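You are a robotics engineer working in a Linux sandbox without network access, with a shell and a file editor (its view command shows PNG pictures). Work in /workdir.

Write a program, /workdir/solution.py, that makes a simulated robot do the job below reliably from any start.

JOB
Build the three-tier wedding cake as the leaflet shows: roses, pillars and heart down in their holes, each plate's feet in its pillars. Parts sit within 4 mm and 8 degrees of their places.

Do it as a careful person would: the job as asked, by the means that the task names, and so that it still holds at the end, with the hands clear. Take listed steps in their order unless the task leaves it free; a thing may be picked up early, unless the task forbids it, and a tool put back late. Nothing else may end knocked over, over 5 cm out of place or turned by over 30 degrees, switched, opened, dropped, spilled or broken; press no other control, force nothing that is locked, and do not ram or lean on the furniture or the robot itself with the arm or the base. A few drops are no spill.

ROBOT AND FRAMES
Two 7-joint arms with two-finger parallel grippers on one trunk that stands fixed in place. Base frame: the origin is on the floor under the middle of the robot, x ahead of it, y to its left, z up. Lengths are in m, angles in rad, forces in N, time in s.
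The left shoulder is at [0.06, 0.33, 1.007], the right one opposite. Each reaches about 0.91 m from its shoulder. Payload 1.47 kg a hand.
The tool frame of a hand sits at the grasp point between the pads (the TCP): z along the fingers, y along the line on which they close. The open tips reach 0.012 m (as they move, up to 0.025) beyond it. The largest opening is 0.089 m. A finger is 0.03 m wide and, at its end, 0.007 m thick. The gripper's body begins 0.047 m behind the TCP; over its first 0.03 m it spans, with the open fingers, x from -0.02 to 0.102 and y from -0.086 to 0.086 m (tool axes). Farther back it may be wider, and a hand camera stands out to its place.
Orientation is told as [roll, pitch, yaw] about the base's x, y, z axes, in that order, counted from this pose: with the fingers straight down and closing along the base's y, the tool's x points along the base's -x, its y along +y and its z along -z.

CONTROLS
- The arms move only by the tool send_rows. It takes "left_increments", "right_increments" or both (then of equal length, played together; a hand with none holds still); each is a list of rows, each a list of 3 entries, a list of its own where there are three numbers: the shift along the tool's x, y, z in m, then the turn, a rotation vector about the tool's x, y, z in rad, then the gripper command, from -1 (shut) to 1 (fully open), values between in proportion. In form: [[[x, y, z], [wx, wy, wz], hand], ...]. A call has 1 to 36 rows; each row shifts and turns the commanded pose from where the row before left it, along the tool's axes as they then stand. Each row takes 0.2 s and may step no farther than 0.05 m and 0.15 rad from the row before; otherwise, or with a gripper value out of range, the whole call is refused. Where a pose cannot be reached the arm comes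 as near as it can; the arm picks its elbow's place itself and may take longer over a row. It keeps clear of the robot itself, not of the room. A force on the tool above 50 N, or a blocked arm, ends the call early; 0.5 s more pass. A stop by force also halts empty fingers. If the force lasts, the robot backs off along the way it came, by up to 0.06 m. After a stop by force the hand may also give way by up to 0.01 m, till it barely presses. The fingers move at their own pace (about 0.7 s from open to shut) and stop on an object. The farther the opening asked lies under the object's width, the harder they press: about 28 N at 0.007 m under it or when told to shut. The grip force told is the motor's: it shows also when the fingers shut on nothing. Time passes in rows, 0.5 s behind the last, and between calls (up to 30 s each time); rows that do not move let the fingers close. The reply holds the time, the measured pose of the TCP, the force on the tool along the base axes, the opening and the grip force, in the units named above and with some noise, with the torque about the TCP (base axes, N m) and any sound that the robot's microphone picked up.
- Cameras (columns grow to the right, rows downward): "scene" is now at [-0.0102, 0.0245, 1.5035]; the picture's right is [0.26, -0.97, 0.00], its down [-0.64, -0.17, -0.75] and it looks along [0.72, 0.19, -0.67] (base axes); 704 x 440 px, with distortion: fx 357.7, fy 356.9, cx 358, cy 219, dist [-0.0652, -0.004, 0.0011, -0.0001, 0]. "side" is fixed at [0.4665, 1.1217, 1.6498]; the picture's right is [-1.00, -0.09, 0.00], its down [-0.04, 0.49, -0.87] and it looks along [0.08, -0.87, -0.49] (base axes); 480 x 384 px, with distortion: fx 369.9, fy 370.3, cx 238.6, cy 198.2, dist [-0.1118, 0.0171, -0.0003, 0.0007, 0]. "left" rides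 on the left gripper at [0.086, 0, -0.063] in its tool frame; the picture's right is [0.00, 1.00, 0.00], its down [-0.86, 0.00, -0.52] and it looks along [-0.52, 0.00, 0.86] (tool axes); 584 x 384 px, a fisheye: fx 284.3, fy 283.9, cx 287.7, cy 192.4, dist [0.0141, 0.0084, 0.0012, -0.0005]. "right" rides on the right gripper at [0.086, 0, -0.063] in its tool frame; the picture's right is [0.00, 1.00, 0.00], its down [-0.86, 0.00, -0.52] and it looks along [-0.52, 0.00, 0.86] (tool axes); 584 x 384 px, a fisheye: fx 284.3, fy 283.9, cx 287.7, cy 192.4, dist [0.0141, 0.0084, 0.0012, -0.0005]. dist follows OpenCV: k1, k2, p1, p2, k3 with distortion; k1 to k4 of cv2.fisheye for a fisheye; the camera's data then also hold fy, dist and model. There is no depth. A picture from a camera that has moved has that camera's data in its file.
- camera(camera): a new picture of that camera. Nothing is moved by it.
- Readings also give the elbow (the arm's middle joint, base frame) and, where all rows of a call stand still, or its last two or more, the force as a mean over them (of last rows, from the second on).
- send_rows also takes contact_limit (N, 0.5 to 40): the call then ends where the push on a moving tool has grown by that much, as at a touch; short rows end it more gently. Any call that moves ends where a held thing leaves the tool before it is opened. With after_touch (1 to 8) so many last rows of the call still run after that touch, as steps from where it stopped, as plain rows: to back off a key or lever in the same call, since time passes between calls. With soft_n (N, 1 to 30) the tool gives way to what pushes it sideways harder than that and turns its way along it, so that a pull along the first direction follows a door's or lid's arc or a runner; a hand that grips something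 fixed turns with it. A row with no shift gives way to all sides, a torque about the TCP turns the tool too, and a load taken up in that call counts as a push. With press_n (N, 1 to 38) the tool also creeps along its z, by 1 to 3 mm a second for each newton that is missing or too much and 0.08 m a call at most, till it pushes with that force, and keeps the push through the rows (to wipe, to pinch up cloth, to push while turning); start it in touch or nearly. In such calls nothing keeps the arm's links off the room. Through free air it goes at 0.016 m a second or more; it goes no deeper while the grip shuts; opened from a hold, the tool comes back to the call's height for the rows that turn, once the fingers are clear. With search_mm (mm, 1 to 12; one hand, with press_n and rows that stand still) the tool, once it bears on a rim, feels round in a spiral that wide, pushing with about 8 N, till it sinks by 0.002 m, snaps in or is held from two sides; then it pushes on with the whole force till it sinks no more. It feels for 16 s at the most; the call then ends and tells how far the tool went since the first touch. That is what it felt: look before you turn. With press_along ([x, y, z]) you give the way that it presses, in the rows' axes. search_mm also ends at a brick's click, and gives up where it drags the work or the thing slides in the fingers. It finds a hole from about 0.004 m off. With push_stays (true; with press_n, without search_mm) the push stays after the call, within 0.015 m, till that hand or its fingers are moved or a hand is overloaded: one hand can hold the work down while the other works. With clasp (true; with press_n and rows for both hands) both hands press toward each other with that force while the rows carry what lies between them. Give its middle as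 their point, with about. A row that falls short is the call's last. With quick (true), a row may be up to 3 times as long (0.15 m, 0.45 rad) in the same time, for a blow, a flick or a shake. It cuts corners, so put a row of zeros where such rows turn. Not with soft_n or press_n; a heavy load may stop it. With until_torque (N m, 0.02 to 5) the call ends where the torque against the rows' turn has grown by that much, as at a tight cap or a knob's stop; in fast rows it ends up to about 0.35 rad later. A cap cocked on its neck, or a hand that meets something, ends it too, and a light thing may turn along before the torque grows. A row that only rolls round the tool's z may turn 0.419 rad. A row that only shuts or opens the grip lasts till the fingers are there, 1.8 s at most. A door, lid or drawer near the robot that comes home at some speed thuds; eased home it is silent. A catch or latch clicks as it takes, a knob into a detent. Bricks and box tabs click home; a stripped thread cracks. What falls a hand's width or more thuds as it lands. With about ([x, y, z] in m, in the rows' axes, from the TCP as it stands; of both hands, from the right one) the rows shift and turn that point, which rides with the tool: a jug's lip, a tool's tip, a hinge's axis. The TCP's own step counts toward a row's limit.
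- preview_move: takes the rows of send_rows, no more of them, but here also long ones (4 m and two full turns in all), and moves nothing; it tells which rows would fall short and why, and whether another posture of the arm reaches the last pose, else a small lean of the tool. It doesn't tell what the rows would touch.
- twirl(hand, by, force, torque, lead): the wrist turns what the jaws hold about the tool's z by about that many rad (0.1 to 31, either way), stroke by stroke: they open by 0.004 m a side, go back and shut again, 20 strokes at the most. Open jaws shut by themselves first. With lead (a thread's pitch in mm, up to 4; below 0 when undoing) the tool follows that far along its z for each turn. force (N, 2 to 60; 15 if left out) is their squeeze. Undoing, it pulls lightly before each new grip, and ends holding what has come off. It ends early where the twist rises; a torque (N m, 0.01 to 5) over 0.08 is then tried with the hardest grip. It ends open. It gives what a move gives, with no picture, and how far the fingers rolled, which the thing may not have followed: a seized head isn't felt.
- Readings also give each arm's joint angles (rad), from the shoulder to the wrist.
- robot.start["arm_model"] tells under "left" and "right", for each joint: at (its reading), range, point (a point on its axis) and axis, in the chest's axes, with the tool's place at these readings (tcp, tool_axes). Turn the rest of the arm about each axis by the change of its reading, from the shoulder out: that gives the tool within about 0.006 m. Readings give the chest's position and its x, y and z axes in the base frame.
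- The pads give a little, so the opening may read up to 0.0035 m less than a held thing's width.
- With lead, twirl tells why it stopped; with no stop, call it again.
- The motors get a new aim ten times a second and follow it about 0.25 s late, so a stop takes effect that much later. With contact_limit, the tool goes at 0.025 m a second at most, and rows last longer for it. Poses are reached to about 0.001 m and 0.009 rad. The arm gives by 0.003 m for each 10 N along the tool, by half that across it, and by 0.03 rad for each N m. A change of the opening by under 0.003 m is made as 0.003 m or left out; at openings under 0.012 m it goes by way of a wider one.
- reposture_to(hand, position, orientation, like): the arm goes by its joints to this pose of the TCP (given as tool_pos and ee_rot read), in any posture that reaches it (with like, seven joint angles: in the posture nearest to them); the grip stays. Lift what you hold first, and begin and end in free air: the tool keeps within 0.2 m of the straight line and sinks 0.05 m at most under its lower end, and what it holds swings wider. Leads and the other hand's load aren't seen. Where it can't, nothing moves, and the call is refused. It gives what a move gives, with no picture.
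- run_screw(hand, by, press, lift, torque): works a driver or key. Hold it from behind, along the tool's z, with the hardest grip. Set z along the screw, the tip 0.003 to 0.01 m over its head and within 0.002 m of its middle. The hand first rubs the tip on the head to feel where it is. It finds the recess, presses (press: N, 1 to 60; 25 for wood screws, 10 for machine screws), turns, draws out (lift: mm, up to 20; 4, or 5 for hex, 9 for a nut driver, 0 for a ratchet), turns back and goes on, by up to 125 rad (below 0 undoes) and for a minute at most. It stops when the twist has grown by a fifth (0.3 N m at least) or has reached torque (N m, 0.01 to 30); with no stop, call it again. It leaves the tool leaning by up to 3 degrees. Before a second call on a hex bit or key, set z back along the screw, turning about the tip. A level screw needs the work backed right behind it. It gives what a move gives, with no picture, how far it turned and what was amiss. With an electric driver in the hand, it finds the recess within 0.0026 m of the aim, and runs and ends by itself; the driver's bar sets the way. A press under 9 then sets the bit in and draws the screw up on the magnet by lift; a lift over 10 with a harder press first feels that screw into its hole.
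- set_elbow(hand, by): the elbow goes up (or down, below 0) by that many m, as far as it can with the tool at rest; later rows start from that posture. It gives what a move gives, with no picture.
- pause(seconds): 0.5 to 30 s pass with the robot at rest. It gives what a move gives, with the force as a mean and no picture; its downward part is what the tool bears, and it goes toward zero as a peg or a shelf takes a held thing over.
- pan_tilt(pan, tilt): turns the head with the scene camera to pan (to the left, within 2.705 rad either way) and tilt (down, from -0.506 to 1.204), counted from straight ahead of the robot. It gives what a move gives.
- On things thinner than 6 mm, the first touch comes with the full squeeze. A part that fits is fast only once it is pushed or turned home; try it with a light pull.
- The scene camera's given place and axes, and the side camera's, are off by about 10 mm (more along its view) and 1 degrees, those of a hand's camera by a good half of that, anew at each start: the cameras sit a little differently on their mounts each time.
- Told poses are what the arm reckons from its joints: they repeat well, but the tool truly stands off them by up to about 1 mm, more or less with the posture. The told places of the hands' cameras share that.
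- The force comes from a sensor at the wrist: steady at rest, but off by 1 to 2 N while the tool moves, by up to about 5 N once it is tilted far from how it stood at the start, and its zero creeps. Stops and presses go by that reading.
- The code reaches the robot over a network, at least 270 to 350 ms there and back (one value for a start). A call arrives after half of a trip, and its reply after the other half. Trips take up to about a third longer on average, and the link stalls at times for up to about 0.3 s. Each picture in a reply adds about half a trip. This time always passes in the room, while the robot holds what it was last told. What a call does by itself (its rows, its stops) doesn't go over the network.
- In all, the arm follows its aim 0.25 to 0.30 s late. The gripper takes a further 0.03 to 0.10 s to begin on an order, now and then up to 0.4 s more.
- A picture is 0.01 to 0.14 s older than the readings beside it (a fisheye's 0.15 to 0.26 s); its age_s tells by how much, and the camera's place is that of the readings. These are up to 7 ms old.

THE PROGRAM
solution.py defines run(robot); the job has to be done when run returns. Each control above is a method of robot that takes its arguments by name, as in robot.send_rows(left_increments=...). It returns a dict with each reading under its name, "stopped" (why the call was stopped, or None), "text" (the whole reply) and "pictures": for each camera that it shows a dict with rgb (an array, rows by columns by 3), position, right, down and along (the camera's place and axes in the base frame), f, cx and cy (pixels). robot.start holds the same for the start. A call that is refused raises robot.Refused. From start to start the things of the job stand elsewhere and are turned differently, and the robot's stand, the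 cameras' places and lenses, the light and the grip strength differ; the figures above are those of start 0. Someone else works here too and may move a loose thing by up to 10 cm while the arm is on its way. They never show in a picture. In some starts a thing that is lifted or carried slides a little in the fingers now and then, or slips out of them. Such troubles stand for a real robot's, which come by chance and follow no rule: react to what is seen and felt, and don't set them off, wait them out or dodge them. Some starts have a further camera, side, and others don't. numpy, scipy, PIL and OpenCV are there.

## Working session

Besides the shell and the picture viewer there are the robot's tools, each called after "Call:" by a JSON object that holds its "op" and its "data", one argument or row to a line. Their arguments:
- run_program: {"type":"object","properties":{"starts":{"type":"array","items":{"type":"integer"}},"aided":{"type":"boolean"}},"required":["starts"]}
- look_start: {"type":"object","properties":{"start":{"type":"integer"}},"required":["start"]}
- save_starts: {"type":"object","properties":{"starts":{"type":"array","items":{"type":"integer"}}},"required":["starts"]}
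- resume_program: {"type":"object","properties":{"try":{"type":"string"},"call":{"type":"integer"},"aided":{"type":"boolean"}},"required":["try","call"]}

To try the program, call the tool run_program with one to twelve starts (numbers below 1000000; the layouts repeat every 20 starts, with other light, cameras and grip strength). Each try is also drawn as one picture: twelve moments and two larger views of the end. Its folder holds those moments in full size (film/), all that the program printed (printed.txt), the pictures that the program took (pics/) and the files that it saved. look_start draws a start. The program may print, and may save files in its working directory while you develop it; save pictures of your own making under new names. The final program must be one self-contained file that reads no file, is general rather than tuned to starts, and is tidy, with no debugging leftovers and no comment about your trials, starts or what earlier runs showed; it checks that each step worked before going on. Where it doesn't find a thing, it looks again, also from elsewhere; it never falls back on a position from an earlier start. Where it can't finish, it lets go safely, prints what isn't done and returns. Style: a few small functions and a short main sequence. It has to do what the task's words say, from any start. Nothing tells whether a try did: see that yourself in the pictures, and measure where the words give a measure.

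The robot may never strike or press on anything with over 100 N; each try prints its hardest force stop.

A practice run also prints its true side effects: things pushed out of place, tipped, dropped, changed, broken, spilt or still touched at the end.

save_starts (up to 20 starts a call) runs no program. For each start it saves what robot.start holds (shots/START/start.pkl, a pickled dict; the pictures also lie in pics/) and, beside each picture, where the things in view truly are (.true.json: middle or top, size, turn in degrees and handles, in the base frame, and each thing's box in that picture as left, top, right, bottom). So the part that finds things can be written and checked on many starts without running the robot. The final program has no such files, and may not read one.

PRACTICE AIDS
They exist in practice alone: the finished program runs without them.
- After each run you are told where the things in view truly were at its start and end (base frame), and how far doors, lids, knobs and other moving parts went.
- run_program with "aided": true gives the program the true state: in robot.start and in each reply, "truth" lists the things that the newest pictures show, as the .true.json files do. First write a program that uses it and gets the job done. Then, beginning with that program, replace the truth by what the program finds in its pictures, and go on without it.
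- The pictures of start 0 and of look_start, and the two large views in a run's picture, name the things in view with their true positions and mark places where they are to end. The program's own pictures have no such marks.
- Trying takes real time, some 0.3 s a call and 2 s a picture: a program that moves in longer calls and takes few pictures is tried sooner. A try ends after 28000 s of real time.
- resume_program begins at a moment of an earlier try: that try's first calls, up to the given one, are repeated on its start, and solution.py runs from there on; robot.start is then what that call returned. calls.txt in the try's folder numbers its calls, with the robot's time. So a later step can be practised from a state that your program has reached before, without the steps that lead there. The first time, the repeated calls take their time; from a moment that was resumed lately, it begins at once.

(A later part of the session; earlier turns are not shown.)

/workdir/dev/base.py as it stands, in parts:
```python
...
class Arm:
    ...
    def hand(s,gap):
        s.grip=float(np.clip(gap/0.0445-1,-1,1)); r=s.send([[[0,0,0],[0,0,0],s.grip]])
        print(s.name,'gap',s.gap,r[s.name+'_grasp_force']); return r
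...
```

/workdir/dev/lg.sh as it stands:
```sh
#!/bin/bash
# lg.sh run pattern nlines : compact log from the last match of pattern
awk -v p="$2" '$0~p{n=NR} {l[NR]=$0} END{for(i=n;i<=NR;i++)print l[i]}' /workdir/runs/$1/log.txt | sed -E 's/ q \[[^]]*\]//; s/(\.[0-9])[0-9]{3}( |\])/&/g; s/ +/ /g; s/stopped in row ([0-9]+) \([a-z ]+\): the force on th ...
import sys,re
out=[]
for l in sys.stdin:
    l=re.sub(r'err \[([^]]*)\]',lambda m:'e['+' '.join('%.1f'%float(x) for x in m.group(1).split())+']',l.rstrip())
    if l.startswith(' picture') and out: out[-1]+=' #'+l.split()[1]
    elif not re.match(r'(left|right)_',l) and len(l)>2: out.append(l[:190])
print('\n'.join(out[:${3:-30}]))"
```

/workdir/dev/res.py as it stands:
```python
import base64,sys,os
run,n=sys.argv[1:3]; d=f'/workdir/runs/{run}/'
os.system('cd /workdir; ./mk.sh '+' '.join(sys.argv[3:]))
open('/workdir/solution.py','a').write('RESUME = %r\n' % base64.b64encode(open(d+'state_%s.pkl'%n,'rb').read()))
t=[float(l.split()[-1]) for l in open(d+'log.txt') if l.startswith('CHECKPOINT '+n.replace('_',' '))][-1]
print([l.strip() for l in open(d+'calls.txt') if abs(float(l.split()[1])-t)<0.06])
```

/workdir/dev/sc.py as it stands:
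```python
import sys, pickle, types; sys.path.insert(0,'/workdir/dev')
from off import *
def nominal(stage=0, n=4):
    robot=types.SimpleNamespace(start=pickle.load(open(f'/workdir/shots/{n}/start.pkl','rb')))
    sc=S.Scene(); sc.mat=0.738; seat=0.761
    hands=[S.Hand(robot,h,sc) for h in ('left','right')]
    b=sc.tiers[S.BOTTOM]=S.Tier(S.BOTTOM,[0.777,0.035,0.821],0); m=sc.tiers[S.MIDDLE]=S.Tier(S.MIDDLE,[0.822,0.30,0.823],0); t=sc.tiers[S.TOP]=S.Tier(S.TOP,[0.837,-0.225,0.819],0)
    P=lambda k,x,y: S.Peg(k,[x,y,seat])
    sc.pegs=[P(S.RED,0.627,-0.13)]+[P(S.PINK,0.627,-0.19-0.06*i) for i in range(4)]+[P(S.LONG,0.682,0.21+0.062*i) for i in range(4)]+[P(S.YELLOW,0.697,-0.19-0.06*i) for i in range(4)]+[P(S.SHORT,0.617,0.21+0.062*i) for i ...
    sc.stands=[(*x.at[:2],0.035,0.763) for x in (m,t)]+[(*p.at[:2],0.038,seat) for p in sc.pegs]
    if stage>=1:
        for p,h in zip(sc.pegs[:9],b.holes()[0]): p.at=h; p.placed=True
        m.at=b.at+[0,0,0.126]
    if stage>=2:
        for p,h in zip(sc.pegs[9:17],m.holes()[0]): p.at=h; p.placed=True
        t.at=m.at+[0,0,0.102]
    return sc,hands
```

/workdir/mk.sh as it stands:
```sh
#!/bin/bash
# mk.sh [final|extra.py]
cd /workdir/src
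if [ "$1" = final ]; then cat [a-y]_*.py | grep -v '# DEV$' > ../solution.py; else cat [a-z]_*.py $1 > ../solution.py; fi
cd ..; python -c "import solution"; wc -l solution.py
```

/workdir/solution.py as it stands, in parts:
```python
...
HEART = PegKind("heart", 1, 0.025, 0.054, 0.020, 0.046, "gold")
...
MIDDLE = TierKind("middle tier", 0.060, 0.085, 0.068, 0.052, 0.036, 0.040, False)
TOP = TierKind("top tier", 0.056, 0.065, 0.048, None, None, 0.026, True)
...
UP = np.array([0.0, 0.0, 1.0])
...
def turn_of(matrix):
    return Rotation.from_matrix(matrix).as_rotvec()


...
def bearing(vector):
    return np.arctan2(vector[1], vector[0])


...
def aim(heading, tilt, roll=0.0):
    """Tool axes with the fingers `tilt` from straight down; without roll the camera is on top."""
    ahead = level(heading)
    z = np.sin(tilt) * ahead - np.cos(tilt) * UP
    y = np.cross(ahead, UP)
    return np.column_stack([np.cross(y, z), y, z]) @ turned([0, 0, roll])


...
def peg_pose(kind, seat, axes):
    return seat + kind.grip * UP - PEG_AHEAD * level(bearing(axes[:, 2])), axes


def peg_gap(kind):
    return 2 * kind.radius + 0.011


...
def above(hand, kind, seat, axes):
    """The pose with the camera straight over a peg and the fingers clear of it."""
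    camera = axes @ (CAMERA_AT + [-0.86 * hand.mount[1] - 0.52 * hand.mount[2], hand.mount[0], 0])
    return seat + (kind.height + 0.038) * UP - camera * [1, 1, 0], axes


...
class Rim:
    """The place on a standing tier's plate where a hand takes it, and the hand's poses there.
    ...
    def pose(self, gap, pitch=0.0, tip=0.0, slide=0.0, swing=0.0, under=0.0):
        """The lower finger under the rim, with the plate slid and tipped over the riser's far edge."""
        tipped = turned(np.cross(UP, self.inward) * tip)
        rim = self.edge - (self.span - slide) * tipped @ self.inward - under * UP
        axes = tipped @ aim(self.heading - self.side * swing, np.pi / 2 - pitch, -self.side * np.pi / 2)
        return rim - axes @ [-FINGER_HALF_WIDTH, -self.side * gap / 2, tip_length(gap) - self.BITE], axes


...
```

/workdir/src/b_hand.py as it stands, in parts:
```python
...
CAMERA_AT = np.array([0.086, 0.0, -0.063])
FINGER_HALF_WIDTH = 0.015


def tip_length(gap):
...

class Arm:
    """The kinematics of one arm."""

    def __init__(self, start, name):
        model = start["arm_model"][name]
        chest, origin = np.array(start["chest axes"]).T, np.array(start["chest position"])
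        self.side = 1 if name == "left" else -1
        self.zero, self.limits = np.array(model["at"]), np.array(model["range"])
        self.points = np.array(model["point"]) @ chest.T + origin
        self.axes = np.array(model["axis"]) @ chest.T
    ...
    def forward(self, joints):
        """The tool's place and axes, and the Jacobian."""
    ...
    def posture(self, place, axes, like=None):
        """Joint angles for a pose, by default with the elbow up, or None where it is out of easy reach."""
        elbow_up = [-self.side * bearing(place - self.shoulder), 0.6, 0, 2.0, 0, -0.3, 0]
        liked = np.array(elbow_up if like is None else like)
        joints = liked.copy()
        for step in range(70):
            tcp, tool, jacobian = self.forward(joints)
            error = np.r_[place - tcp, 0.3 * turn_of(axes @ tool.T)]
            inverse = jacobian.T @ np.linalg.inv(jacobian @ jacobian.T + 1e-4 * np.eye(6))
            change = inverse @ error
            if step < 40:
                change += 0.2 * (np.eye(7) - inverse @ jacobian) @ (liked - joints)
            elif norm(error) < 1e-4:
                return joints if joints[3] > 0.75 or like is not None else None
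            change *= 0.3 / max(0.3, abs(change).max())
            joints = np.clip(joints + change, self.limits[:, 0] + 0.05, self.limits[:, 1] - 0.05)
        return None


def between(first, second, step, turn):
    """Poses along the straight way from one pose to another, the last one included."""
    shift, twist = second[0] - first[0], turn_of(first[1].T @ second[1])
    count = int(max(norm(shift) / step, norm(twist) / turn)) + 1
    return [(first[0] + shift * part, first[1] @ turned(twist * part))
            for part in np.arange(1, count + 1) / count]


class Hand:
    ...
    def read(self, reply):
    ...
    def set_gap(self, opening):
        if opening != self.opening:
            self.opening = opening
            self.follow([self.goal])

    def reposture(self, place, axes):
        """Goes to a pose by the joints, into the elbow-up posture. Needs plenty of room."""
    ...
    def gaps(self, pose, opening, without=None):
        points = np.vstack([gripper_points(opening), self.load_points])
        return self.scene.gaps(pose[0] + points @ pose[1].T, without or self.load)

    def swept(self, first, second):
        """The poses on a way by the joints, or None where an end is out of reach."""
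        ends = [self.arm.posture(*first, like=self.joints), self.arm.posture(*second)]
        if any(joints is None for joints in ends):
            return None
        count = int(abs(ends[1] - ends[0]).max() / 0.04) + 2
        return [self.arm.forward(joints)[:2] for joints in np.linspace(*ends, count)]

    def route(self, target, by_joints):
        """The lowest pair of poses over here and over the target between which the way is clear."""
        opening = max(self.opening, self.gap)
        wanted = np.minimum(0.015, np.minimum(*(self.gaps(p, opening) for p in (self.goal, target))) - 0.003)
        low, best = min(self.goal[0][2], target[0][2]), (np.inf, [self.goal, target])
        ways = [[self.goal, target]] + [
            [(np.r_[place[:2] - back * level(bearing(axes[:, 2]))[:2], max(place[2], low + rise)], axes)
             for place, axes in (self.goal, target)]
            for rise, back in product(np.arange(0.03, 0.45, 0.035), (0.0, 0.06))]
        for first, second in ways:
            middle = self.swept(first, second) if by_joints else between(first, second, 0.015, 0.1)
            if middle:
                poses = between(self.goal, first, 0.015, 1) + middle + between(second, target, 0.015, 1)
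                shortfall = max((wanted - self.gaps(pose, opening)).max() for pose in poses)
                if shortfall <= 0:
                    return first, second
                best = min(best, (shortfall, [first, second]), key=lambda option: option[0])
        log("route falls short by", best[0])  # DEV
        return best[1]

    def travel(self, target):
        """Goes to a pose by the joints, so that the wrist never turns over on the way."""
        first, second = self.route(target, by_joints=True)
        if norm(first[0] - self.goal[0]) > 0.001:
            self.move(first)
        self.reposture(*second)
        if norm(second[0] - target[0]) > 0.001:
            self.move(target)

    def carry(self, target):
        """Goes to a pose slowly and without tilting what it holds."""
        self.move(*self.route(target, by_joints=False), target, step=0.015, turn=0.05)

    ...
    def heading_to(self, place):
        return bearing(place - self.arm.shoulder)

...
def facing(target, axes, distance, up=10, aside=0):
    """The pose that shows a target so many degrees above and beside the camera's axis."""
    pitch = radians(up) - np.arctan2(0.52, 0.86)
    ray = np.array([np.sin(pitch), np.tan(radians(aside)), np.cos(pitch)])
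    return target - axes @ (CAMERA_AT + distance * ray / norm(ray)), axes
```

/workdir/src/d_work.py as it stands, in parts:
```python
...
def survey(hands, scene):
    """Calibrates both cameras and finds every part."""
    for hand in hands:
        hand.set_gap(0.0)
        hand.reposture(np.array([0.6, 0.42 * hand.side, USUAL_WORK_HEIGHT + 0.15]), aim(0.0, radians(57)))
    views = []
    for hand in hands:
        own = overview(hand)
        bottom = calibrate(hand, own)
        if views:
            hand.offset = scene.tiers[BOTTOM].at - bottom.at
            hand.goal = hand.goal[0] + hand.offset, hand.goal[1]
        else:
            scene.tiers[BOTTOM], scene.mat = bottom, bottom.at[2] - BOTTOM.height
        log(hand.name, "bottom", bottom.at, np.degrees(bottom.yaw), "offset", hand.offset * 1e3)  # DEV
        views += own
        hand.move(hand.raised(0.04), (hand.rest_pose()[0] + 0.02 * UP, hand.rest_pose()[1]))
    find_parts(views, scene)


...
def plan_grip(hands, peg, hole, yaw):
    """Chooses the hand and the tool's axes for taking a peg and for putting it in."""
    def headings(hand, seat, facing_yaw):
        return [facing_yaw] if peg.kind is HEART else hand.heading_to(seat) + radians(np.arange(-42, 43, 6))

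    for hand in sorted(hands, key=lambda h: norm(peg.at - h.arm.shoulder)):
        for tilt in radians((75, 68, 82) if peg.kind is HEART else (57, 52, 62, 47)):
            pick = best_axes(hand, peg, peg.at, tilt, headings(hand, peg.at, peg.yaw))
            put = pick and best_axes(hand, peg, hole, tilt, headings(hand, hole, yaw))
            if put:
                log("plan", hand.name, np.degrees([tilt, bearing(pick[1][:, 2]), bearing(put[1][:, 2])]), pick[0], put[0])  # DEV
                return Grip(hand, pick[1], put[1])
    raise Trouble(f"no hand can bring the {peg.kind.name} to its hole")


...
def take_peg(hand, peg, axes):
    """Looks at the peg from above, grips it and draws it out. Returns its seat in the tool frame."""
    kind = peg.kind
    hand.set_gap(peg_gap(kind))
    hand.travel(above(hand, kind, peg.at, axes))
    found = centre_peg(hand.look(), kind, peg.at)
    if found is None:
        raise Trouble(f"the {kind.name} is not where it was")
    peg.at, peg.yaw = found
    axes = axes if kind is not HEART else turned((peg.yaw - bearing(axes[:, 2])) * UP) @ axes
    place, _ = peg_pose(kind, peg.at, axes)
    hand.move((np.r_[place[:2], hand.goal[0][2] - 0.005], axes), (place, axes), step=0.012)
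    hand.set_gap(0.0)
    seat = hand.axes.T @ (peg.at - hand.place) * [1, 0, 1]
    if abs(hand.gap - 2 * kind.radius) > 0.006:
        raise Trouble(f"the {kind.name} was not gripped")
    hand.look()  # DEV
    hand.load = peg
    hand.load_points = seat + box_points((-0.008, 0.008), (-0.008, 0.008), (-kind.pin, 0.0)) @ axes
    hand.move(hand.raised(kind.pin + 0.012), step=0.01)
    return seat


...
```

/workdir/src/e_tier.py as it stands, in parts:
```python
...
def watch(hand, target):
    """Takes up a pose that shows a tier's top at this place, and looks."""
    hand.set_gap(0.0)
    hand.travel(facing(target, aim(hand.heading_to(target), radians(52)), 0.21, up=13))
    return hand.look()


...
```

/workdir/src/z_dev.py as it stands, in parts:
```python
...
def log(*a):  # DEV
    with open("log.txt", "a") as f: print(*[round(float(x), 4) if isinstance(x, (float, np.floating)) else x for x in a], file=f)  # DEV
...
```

```bash
cd /workdir; bash dev/lg.sh 024_start5 "=== tier" 70; echo; tail -8 runs/024_start3/log.txt | cut -c1-220
```

```text
=== tier top tier
l 2 at [0.7012 0.0598 1.0327] e[0.3 0.5 0.6] F [-0.2 -0.9 0.4] gap 0.0353 t 626.5
left reposture [0.6008 0.4602 0.9693] e[-0.1 0.6 0.6] dq 0.04 gap 0.0353 t 629.6
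l 2 at [0.6602 0.4699 0.9388] e[0.2 -0.1 0.1] F [ 0. -0.2 -0.1] gap 0.0353 t 631.7
r 1 at [ 0.6595 -0.4705 0.9393] e[-0.1 -0.3 0.2] F [ 0.2 -1. 2. ] gap 0.0 t 633.2
right reposture [ 0.7164 -0.2402 0.8873] e[-0.4 0.1 -0.3] dq 0.02 gap 0.0 t 634.7 #99
garland 0.0028 0.3965
measured top tier [ 0.8376 -0.227 0.8197] [0. 0. 0.2697] 1 0.0
r 1 at [ 0.7163 -0.2405 0.8881] e[-0.5 -0.2 0.5] F [ 0. -1.2 1.2] gap 0.0269 t 636.5
r 2 at [ 0.6578 -0.2484 0.902 ] e[0.5 0.0 0.1] F [ 0.3 -1.1 1.3] gap 0.0269 t 638.8
right reposture [ 0.8083 -0.3528 0.9025] e[0.6 -0.7 0.6] dq 0.01 gap 0.0269 t 640.9
r 2 at [ 0.8591 -0.3211 0.8715] e[0.5 -0.8 -0.4] F [ 0.4 -1.1 0.9] gap 0.0269 t 643.0
r 7 at [ 0.8593 -0.3206 0.7732] e[0.7 -0.3 1.3] F [ 0.3 -1.1 1.1] gap 0.0269 t 645.4
r 10 at [ 0.8434 -0.2969 0.7715] e[-0.9 0.5 -0.4] F [ 0.6 -1.5 0.5] gap 0.0269 t 649.1 #100
r 1 at [ 0.8456 -0.299 0.7761] e[1.8 -1.8 4.4] F [ 2.7 -2.8 4.2] gap 0.0084 t 651.1
r 12 at [ 0.839 -0.2955 0.7937] e[-0.3 0.5 -0.8] F [ 0.5 -1.5 0.3] gap 0.0039 t 654.4 #101
r 8 at [ 0.8386 -0.3016 0.8153] e[-0.1 -0.7 -0.4] F [ 1. -1.5 -0.7] gap 0.0039 t 657.5 #102
l 1 at [0.66 0.4705 0.939 ] e[-0.1 0.6 0.2] F [ 0. -0.1 -0.1] gap 0.0 t 659.3
left reposture [0.6649 0.0797 1.1139] e[-1.1 -0.4 1.3] dq 0.15 gap 0.0 t 661.5 #103
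sockets 0.8667 [ 0.3 -0.9 46. ]
r 33 at [ 0.7839 -0.0481 1.0177] e[-1.4 0.1 -0.0] F [ 0.9 -1.3 -0.6] gap 0.0039 t 670.1 #104
garland 0.0022 -0.725
measured top tier [0.7721 0.0306 1.0715] [-0.1166 -0.3196 -0.8571] 1 0.0
 off guess [-3.4704 -2.9275 -0.0006] #105
r 3 at [ 0.7895 -0.0452 1.0065] e[-0.3 -0.1 -1.2] F [ 0.9 -1.3 -0.6] gap 0.0039 t 672.7 #106
garland 0.0024 -0.1663
measured top tier [0.7783 0.0332 1.0607] [ 0.1124 0.2241 -0.508 ] 1 0.0
 off guess [0.8028 0.0061 0.0002] #107
r 1 at [ 0.7896 -0.045 1.0047] e[0.4 0.1 -0.0] F [ 1.2 -1.2 -0.8] gap 0.0039 t 674.9
r 12 at [ 0.7892 -0.0448 0.9934] e[0.0 0.3 0.7] F [ 0.9 -1. 0.7] gap 0.0039 t 678.2
tier down [ 0.0033 0.2976 -2.3053] #108
r 1 at [ 0.7893 -0.045 0.9926] e[0.1 0.1 -0.1] F [ 1.2 -1.4 0.8] gap 0.014 t 680.0
r 7 at [ 0.7969 -0.0946 0.9926] e[0.2 -0.1 -0.1] F [ 1.1 -1.1 0.4] gap 0.014 t 682.6 #109 #110
garland 0.0023 0.063
measured top tier [0.7764 0.033 1.0497] [ 0. 0. -0.168] 1 0.0
tier error [-1.053 -0.3121 -0.0002]
CHECKPOINT top tier 682.6
=== peg heart [ 0.6955 -0.132 0.7617] -> [0.7764 0.033 1.0497]
plan right [75. 0. -0.168] 0.3685 0.4719
left reposture [0.6596 0.4708 0.9393] e[-0.4 0.8 0.6] dq 0.04 gap 0.0 t 685.7
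r 1 at [ 0.7969 -0.0943 0.9926] e[0.1 0.3 -0.1] F [ 1. -1. 0.9] gap 0.0608 t 687.2
route falls short by 0.0096
r 7 at [ 0.7504 -0.132 1.1979] e[0.6 -0.1 -0.8] F [ 1.2 -1.4 0.8] gap 0.0608 t 692.3
right reposture [ 0.6739 -0.1355 1.199 ] e[-0.1 -0.4 0.3] dq 0.02 gap 0.0608 t 695.2
r 11 at [ 0.7342 -0.1351 0.8539] e[0.2 0.0 0.2] F [ 0.1 -1.3 1.7] gap 0.0608 t 698.3 #111
blob heart 0.0
TROUBLE the heart is not where it was #112 #113

   picture 99 right
garland 0.0027 0.3349
measured top tier [ 0.8288 -0.2357  0.8202] [ 0.      0.     -1.3693] 1 0.0
right rows 1 at [ 0.7084 -0.2468  0.8882] err [-0.69   -0.3249  0.0634] q [ 0.16  0.48 -0.04  2.17 -0.03 -0.41  0.04] F [-1.6 -0.8 -0.2] gap 0.0269 t 629.7 
right rows 2 at [ 0.6507 -0.2536  0.9026] err [1.1196 0.5305 0.1926] q [ 0.18  0.3  -0.05  2.4  -0.02 -0.47  0.03] F [-1.5 -0.5 -0.2] gap 0.0269 t 631.9 
TROUBLE it found no way there; nothing moved
   picture 100 left
   picture 101 right
```

View /workdir/runs/024_start5/film.png

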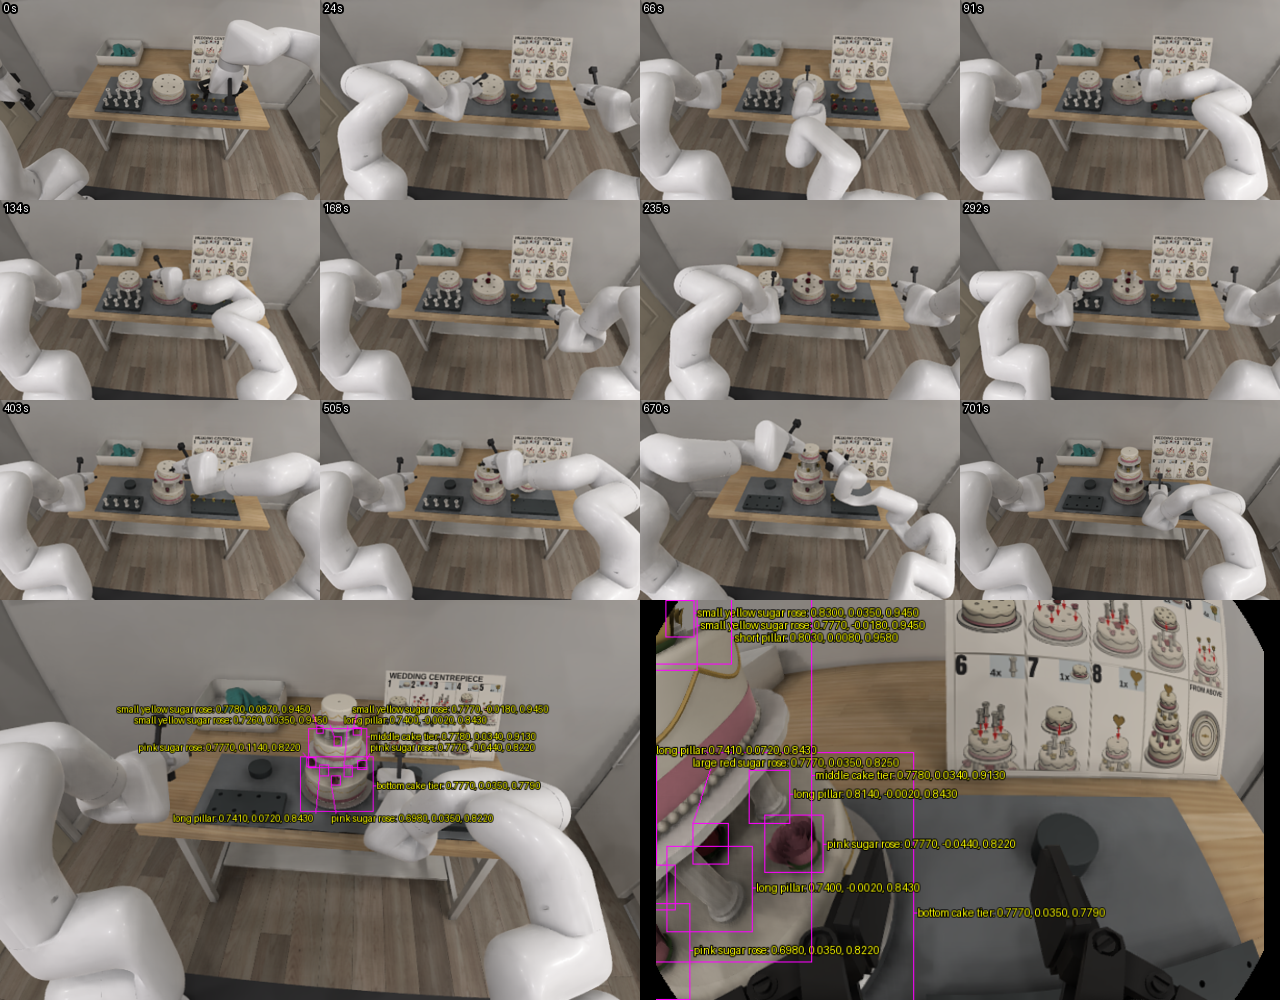

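```bash
cd /workdir; for r in 024_start3 024_start5; do echo $r; grep -E "^(=== |probe|route falls|tier |measured mid|sockets)" runs/$r/log.txt | awk '/^=== peg/{printf "\n%s %s:", $3,$4; next} /^probe/{for(i=1;i<=NF;i++) if($i=="short" && $(i+1)+0==$(i+1)) printf " %.0f", $(i+1); next} {printf "\n%s", $0}'; echo; done | cut -c1-150; grep reposture runs/024_start5/log.txt | sed -E 's/.*dq ([0-9.]+).*/\1/' | sort -n | tail -4 | tr '\n' ' '; python dev/off.py 024_start5 99,100,102,103,106,108,109,110,111 3 0.9
```

```text
024_start3

pink rose: 0
pink rose: 13 1
red rose: 21 9 1
pink rose: -0
pink rose: 1
long pillar: -0
long pillar: 1
long pillar: -0
long pillar: 1
=== tier middle tier
measured middle tier [0.8301 0.2928 0.824 ] [-0.      0.0002 -1.7455] 8 0.2877
sockets 0.8437 [-0.3  1.2 66. ]
measured middle tier [0.7749 0.0323 0.9707] [ 0.7539  0.6185 -0.7183] 8 0.1552
measured middle tier [0.7769 0.0306 0.9607] [ 0.0544 -0.0363 -1.6942] 8 0.1105
tier down [-0.168   0.2649 -1.879 ]
measured middle tier [0.7764 0.0304 0.9466] [-0.0253  0.3171 -1.6753] 8 0.0771
tier error [ 0.1446  0.077  -1.6161]
yellow rose: -0
yellow rose: 0
yellow rose: 1
yellow rose: -0
short pillar: -1
short pillar: -0
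short pillar: 0
short pillar: -2
=== tier top tier
024_start5

pink rose: 20 4
pink rose: -1
red rose: -0
pink rose: -0
pink rose: 0
long pillar: 0
long pillar: 0
long pillar: -0
long pillar: 19 -0
=== tier middle tier
measured middle tier [0.8223 0.2982 0.8234] [ 0.      0.0002 -0.229 ] 8 0.2714
sockets 0.8304 [-0.3  0.3 66. ]
measured middle tier [0.7792 0.0329 0.9667] [1.6361 0.5016 4.084 ] 8 0.0935
measured middle tier [0.7772 0.0339 0.9588] [ 0.2554 -0.0357  0.0257] 8 0.1153
tier down [ 0.3919 -0.3471 -1.9788]
measured middle tier [0.7771 0.0342 0.9471] [-0.0979  0.1086 -0.2309] 8 0.0868
tier error [ 0.0786 -0.2214 -0.6338]
yellow rose: -0
yellow rose: -1
yellow rose: -0
yellow rose: -1
short pillar: -1
short pillar: -1
short pillar: -0
short pillar: -1
=== tier top tier
sockets 0.8667 [ 0.3 -0.9 46. ]
tier down [ 0.0033  0.2976 -2.3053]
tier error [-1.053  -0.3121 -0.0002]
heart [:
route falls short by 0.0096
0.19 0.19 0.2 0.3 
```

View /workdir/dev/m.png

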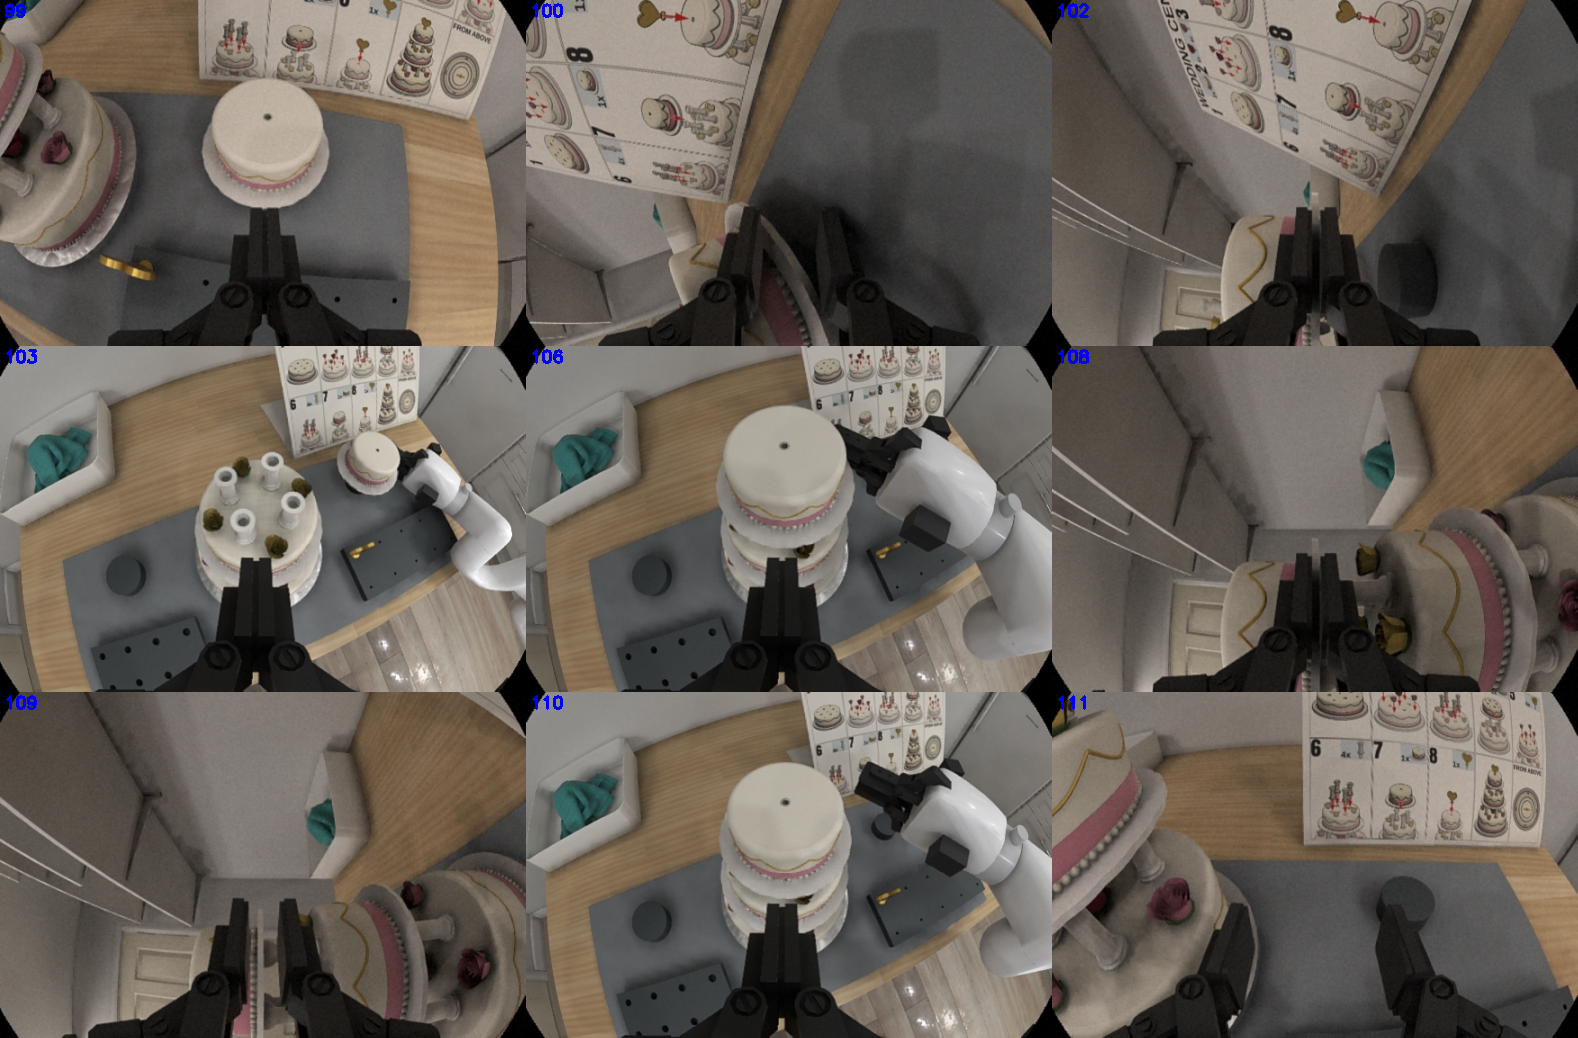

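```bash
cd /workdir; cat > /tmp/ed3.py <<'EOF'
p='src/b_hand.py'; s=open(p).read()
s=s.replace('''        elbow_up = [-self.side * bearing(place - self.shoulder), 0.6, 0, 2.0, 0, -0.3, 0]
''','''        elbow_up = [-self.side * bearing(place - self.shoulder), 0.6, 0, 2.0, 0, -0.3, roll_of(axes)]
''')
s=s.replace('''class Arm:
''','''def roll_of(axes):
    return np.arctan2(-axes[2, 1], axes[2, 0])


class Arm:
''')
open(p,'w').write(s)
EOF
python /tmp/ed3.py; grep -E "rows 1 at \[ ?0.8[34]" runs/024_start5/log.txt | sed -E 's/err \[[^]]*\]//; s/F \[.*//' | head -8; ./mk.sh; cat > dev/t.py <<'EOF'
import sys,time; sys.path.insert(0,'/workdir/dev')
from sc import *
from solution import *
np.set_printoptions(precision=2,suppress=True,linewidth=200)
sc,hands=nominal(2)
t=sc.tiers[TOP]; h=hands[1]
for tilt in (52,57,62,66,70,75):
    ax=aim(0,radians(tilt))
    print(tilt,[h.arm.posture(*peg_pose(HEART,t.at+[dx,0.02,dz],ax)) for dx,dz in ((0.01,0),(0.01,0.03))], h.gaps(peg_pose(HEART,sc.pegs[-1].at,ax),peg_gap(HEART),sc.pegs[-1]).min())
print('above',h.arm.posture(*above(h,HEART,t.at+[0.01,0.02,0],aim(h.heading_to(t.at),radians(57)))))
sc,hands=nominal(1)
for h,k in ((hands[1],TOP),(hands[0],MIDDLE)):
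    t=sc.tiers[k]; t.at[:]=[0.829,-0.236,0.82] if k is TOP else [0.822,0.3,0.823]
    a=facing(t.at, aim(h.heading_to(t.at), radians(52)), 0.21, up=13); h.joints=h.arm.posture(*a)
    rim=Rim(h,t); b=rim.pose(rim.GAP,rim.STEEP); b=(b[0]+0.1*UP-0.027*rim.beside,b[1])
    print(h.arm.posture(*b), np.degrees(roll_of(b[1])))
    print('sink',min(p[0][2] for p in h.swept(a,b))-min(a[0][2],b[0][2]), np.degrees(norm(turn_of(a[1].T@b[1]))))
EOF
python dev/t.py
```

```text
right rows 1 at [0.847  0.0268 0.856 ]  q [ 0.44  1.21 -0.    0.97  0.06 -0.04 -0.05] 
left rows 1 at [0.8346 0.3895 0.7763]  q [-0.64  1.21  0.78  1.33  0.69  0.19 -0.16] 
left rows 1 at [0.8316 0.3386 0.7888]  q [-0.85  1.56  1.19  1.31  0.56  0.33 -0.72] 
left rows 1 at [0.8317 0.3386 0.7889]  q [-0.85  1.56  1.19  1.31  0.56  0.33 -0.72] 
right rows 1 at [ 0.8456 -0.299   0.7761]  q [-0.52  1.26  0.84  1.35  0.48  0.01  0.06] 
1104 solution.py
52 [array([ 0.84,  0.8 , -0.5 ,  0.98, -0.21,  0.65,  0.74]), array([ 0.8 ,  0.81, -0.46,  0.86, -0.21,  0.75,  0.71])] 0.02173923095311181
57 [array([ 0.94,  0.79, -0.64,  1.1 , -0.22,  0.51,  0.81]), array([ 0.89,  0.78, -0.58,  1.01, -0.24,  0.59,  0.78])] 0.022414476842239184
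62 [array([ 1.05,  0.82, -0.81,  1.2 , -0.17,  0.38,  0.85]), array([ 1.  ,  0.79, -0.74,  1.12, -0.22,  0.45,  0.84])] 0.023269222803925405
66 [array([ 1.14,  0.88, -0.96,  1.26, -0.08,  0.28,  0.85]), array([ 1.09,  0.83, -0.89,  1.19, -0.16,  0.34,  0.86])] 0.022712586358374365
70 [array([ 1.21,  0.96, -1.09,  1.3 ,  0.03,  0.19,  0.84]), array([ 1.18,  0.9 , -1.04,  1.25, -0.05,  0.25,  0.86])] 0.01578470926397857
75 [array([ 1.27,  1.07, -1.21,  1.34,  0.18,  0.1 ,  0.83]), array([ 1.25,  1.  , -1.19,  1.3 ,  0.1 ,  0.15,  0.84])] 0.007335760468484498
above [ 0.5   0.7  -0.02  1.05 -0.01  0.4   0.03]
[-0.69  1.15  0.93  1.41 -0.16  0.15  0.68] 89.99999999999999
sink -0.05145350496405843 77.4850320680314
[-0.48  0.96  0.44  1.27  0.92  0.45 -0.07] -89.99999999999999
sink -0.03194362874910828 75.69071477446202
```

```bash
cd /workdir; cat > /tmp/ed4.py <<'EOF'
p='src/b_hand.py'; s=open(p).read()
s=s.replace("-0.3, roll_of(axes)]","-0.3, 0]")
s=s.replace('''def roll_of(axes):
    return np.arctan2(-axes[2, 1], axes[2, 0])


''','')
old=s[s.index("    def swept(self"):s.index("    def route(self")]
new='''    def swept(self, first, second):
        """The poses on a way by the joints, or None where it leaves the arm's reach."""
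        stops = [self.arm.posture(*first, like=self.joints)]
        stops += [self.arm.posture(*pose) for pose in between(first, second, *JOINT_STRIDE)]
        if any(joints is None for joints in stops):
            return None
        return [self.arm.forward(joints)[:2] for a, b in zip(stops, stops[1:])
                for joints in np.linspace(a, b, int(abs(b - a).max() / 0.04) + 2)]

'''
s=s.replace(old,new)
s=s.replace('''        self.reposture(*second)
        if norm(second[0] - target[0]) > 0.001:
''','''        try:
            for pose in between(first, second, *JOINT_STRIDE):
                self.reposture(*pose)
        except self.robot.Refused:
            log("REFUSED reposture")  # DEV
            self.carry(target)
        if norm(self.goal[0] - target[0]) > 0.001:
''')
s=s.replace('''FINGER_HALF_WIDTH = 0.015
''','''FINGER_HALF_WIDTH = 0.015
JOINT_STRIDE = 0.6, 0.7  # longer moves by the joints bulge too far from the straight way
''')
open(p,'w').write(s)
p='src/d_work.py'; s=open(p).read()
s=s.replace('''    hand.set_gap(peg_gap(kind))
    hand.travel(above(hand, kind, peg.at, axes))
''','''    hand.travel(above(hand, kind, peg.at, axes))
    hand.set_gap(peg_gap(kind))
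''')
s=s.replace("radians((75, 68, 82) if peg.kind is HEART else (57, 52, 62, 47))","radians((57, 52, 62, 47))")
open(p,'w').write(s)
p='src/e_tier.py'; s=open(p).read()
s=s.replace('''    hand.set_gap(0.0)
    hand.travel(facing(target, aim(hand.heading_to(target), radians(52)), 0.21, up=13))
''','''    hand.travel(facing(target, aim(hand.heading_to(target), radians(52)), 0.21, up=13))
    hand.set_gap(0.0)
''')
open(p,'w').write(s)
EOF
python /tmp/ed4.py; python dev/res.py 024_start5 top_tier
```

```text
1107 solution.py
['398 682.6 s send_rows']
```

```bash
cd /workdir; ./mk.sh; cat > dev/sum.py <<'EOF'
import sys,glob,re
for d in sorted(glob.glob('/workdir/runs/%s_start*'%sys.argv[1]), key=lambda d:int(d.split('start')[1])):
    L=open(d+'/log.txt').read().split('\n'); out=[]; cur=None
    for l in L:
        if l.startswith('=== peg'): cur=[l.split()[2][0].upper()+':']; out.append(cur)
        elif l.startswith('=== tier'): cur=['T:']; out.append(cur)
        elif l.startswith('try') and cur and len(cur)>1: cur.append('/')
        elif l.startswith('probe'): cur.append('%d,'%round(float(re.search(r'\] short (\S+)',l).group(1))))
        elif l.startswith('tier down'): cur.append('dn%.1f'%float(l.strip(']').split()[-1]))
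        elif l.startswith('tier error'): cur.append('err'+','.join('%.1f'%float(x) for x in l[12:].strip('[] ').split()))
        elif re.match(r'TROUBLE|REFUSED|route falls|AGAIN|NOTE',l): out.append(['<'+l[:70]+'>']); cur=[''];out.append(cur)
        elif 'held thing left' in l: out.append(['<SLIP>']); cur=[''];out.append(cur)
    print(d.split('start')[1], ' '.join(''.join(c).rstrip(',') for c in out if not re.fullmatch(r'[A-Z]:-?[012],',''.join(c))))
EOF
python dev/sum.py 024
```

```text
1107 solution.py
3 P:13,1 R:21,/9,1 T:dn-1.9err0.1,0.1,-1.6 T: <TROUBLE it found no way there; nothing moved> 
5 P:20,/4 L:19,0 T:dn-2.0err0.1,-0.2,-0.6 T:dn-2.3err-1.1,-0.3,-0.0 H: <route falls short by 0.0096>  <TROUBLE the heart is not where it was> 
```

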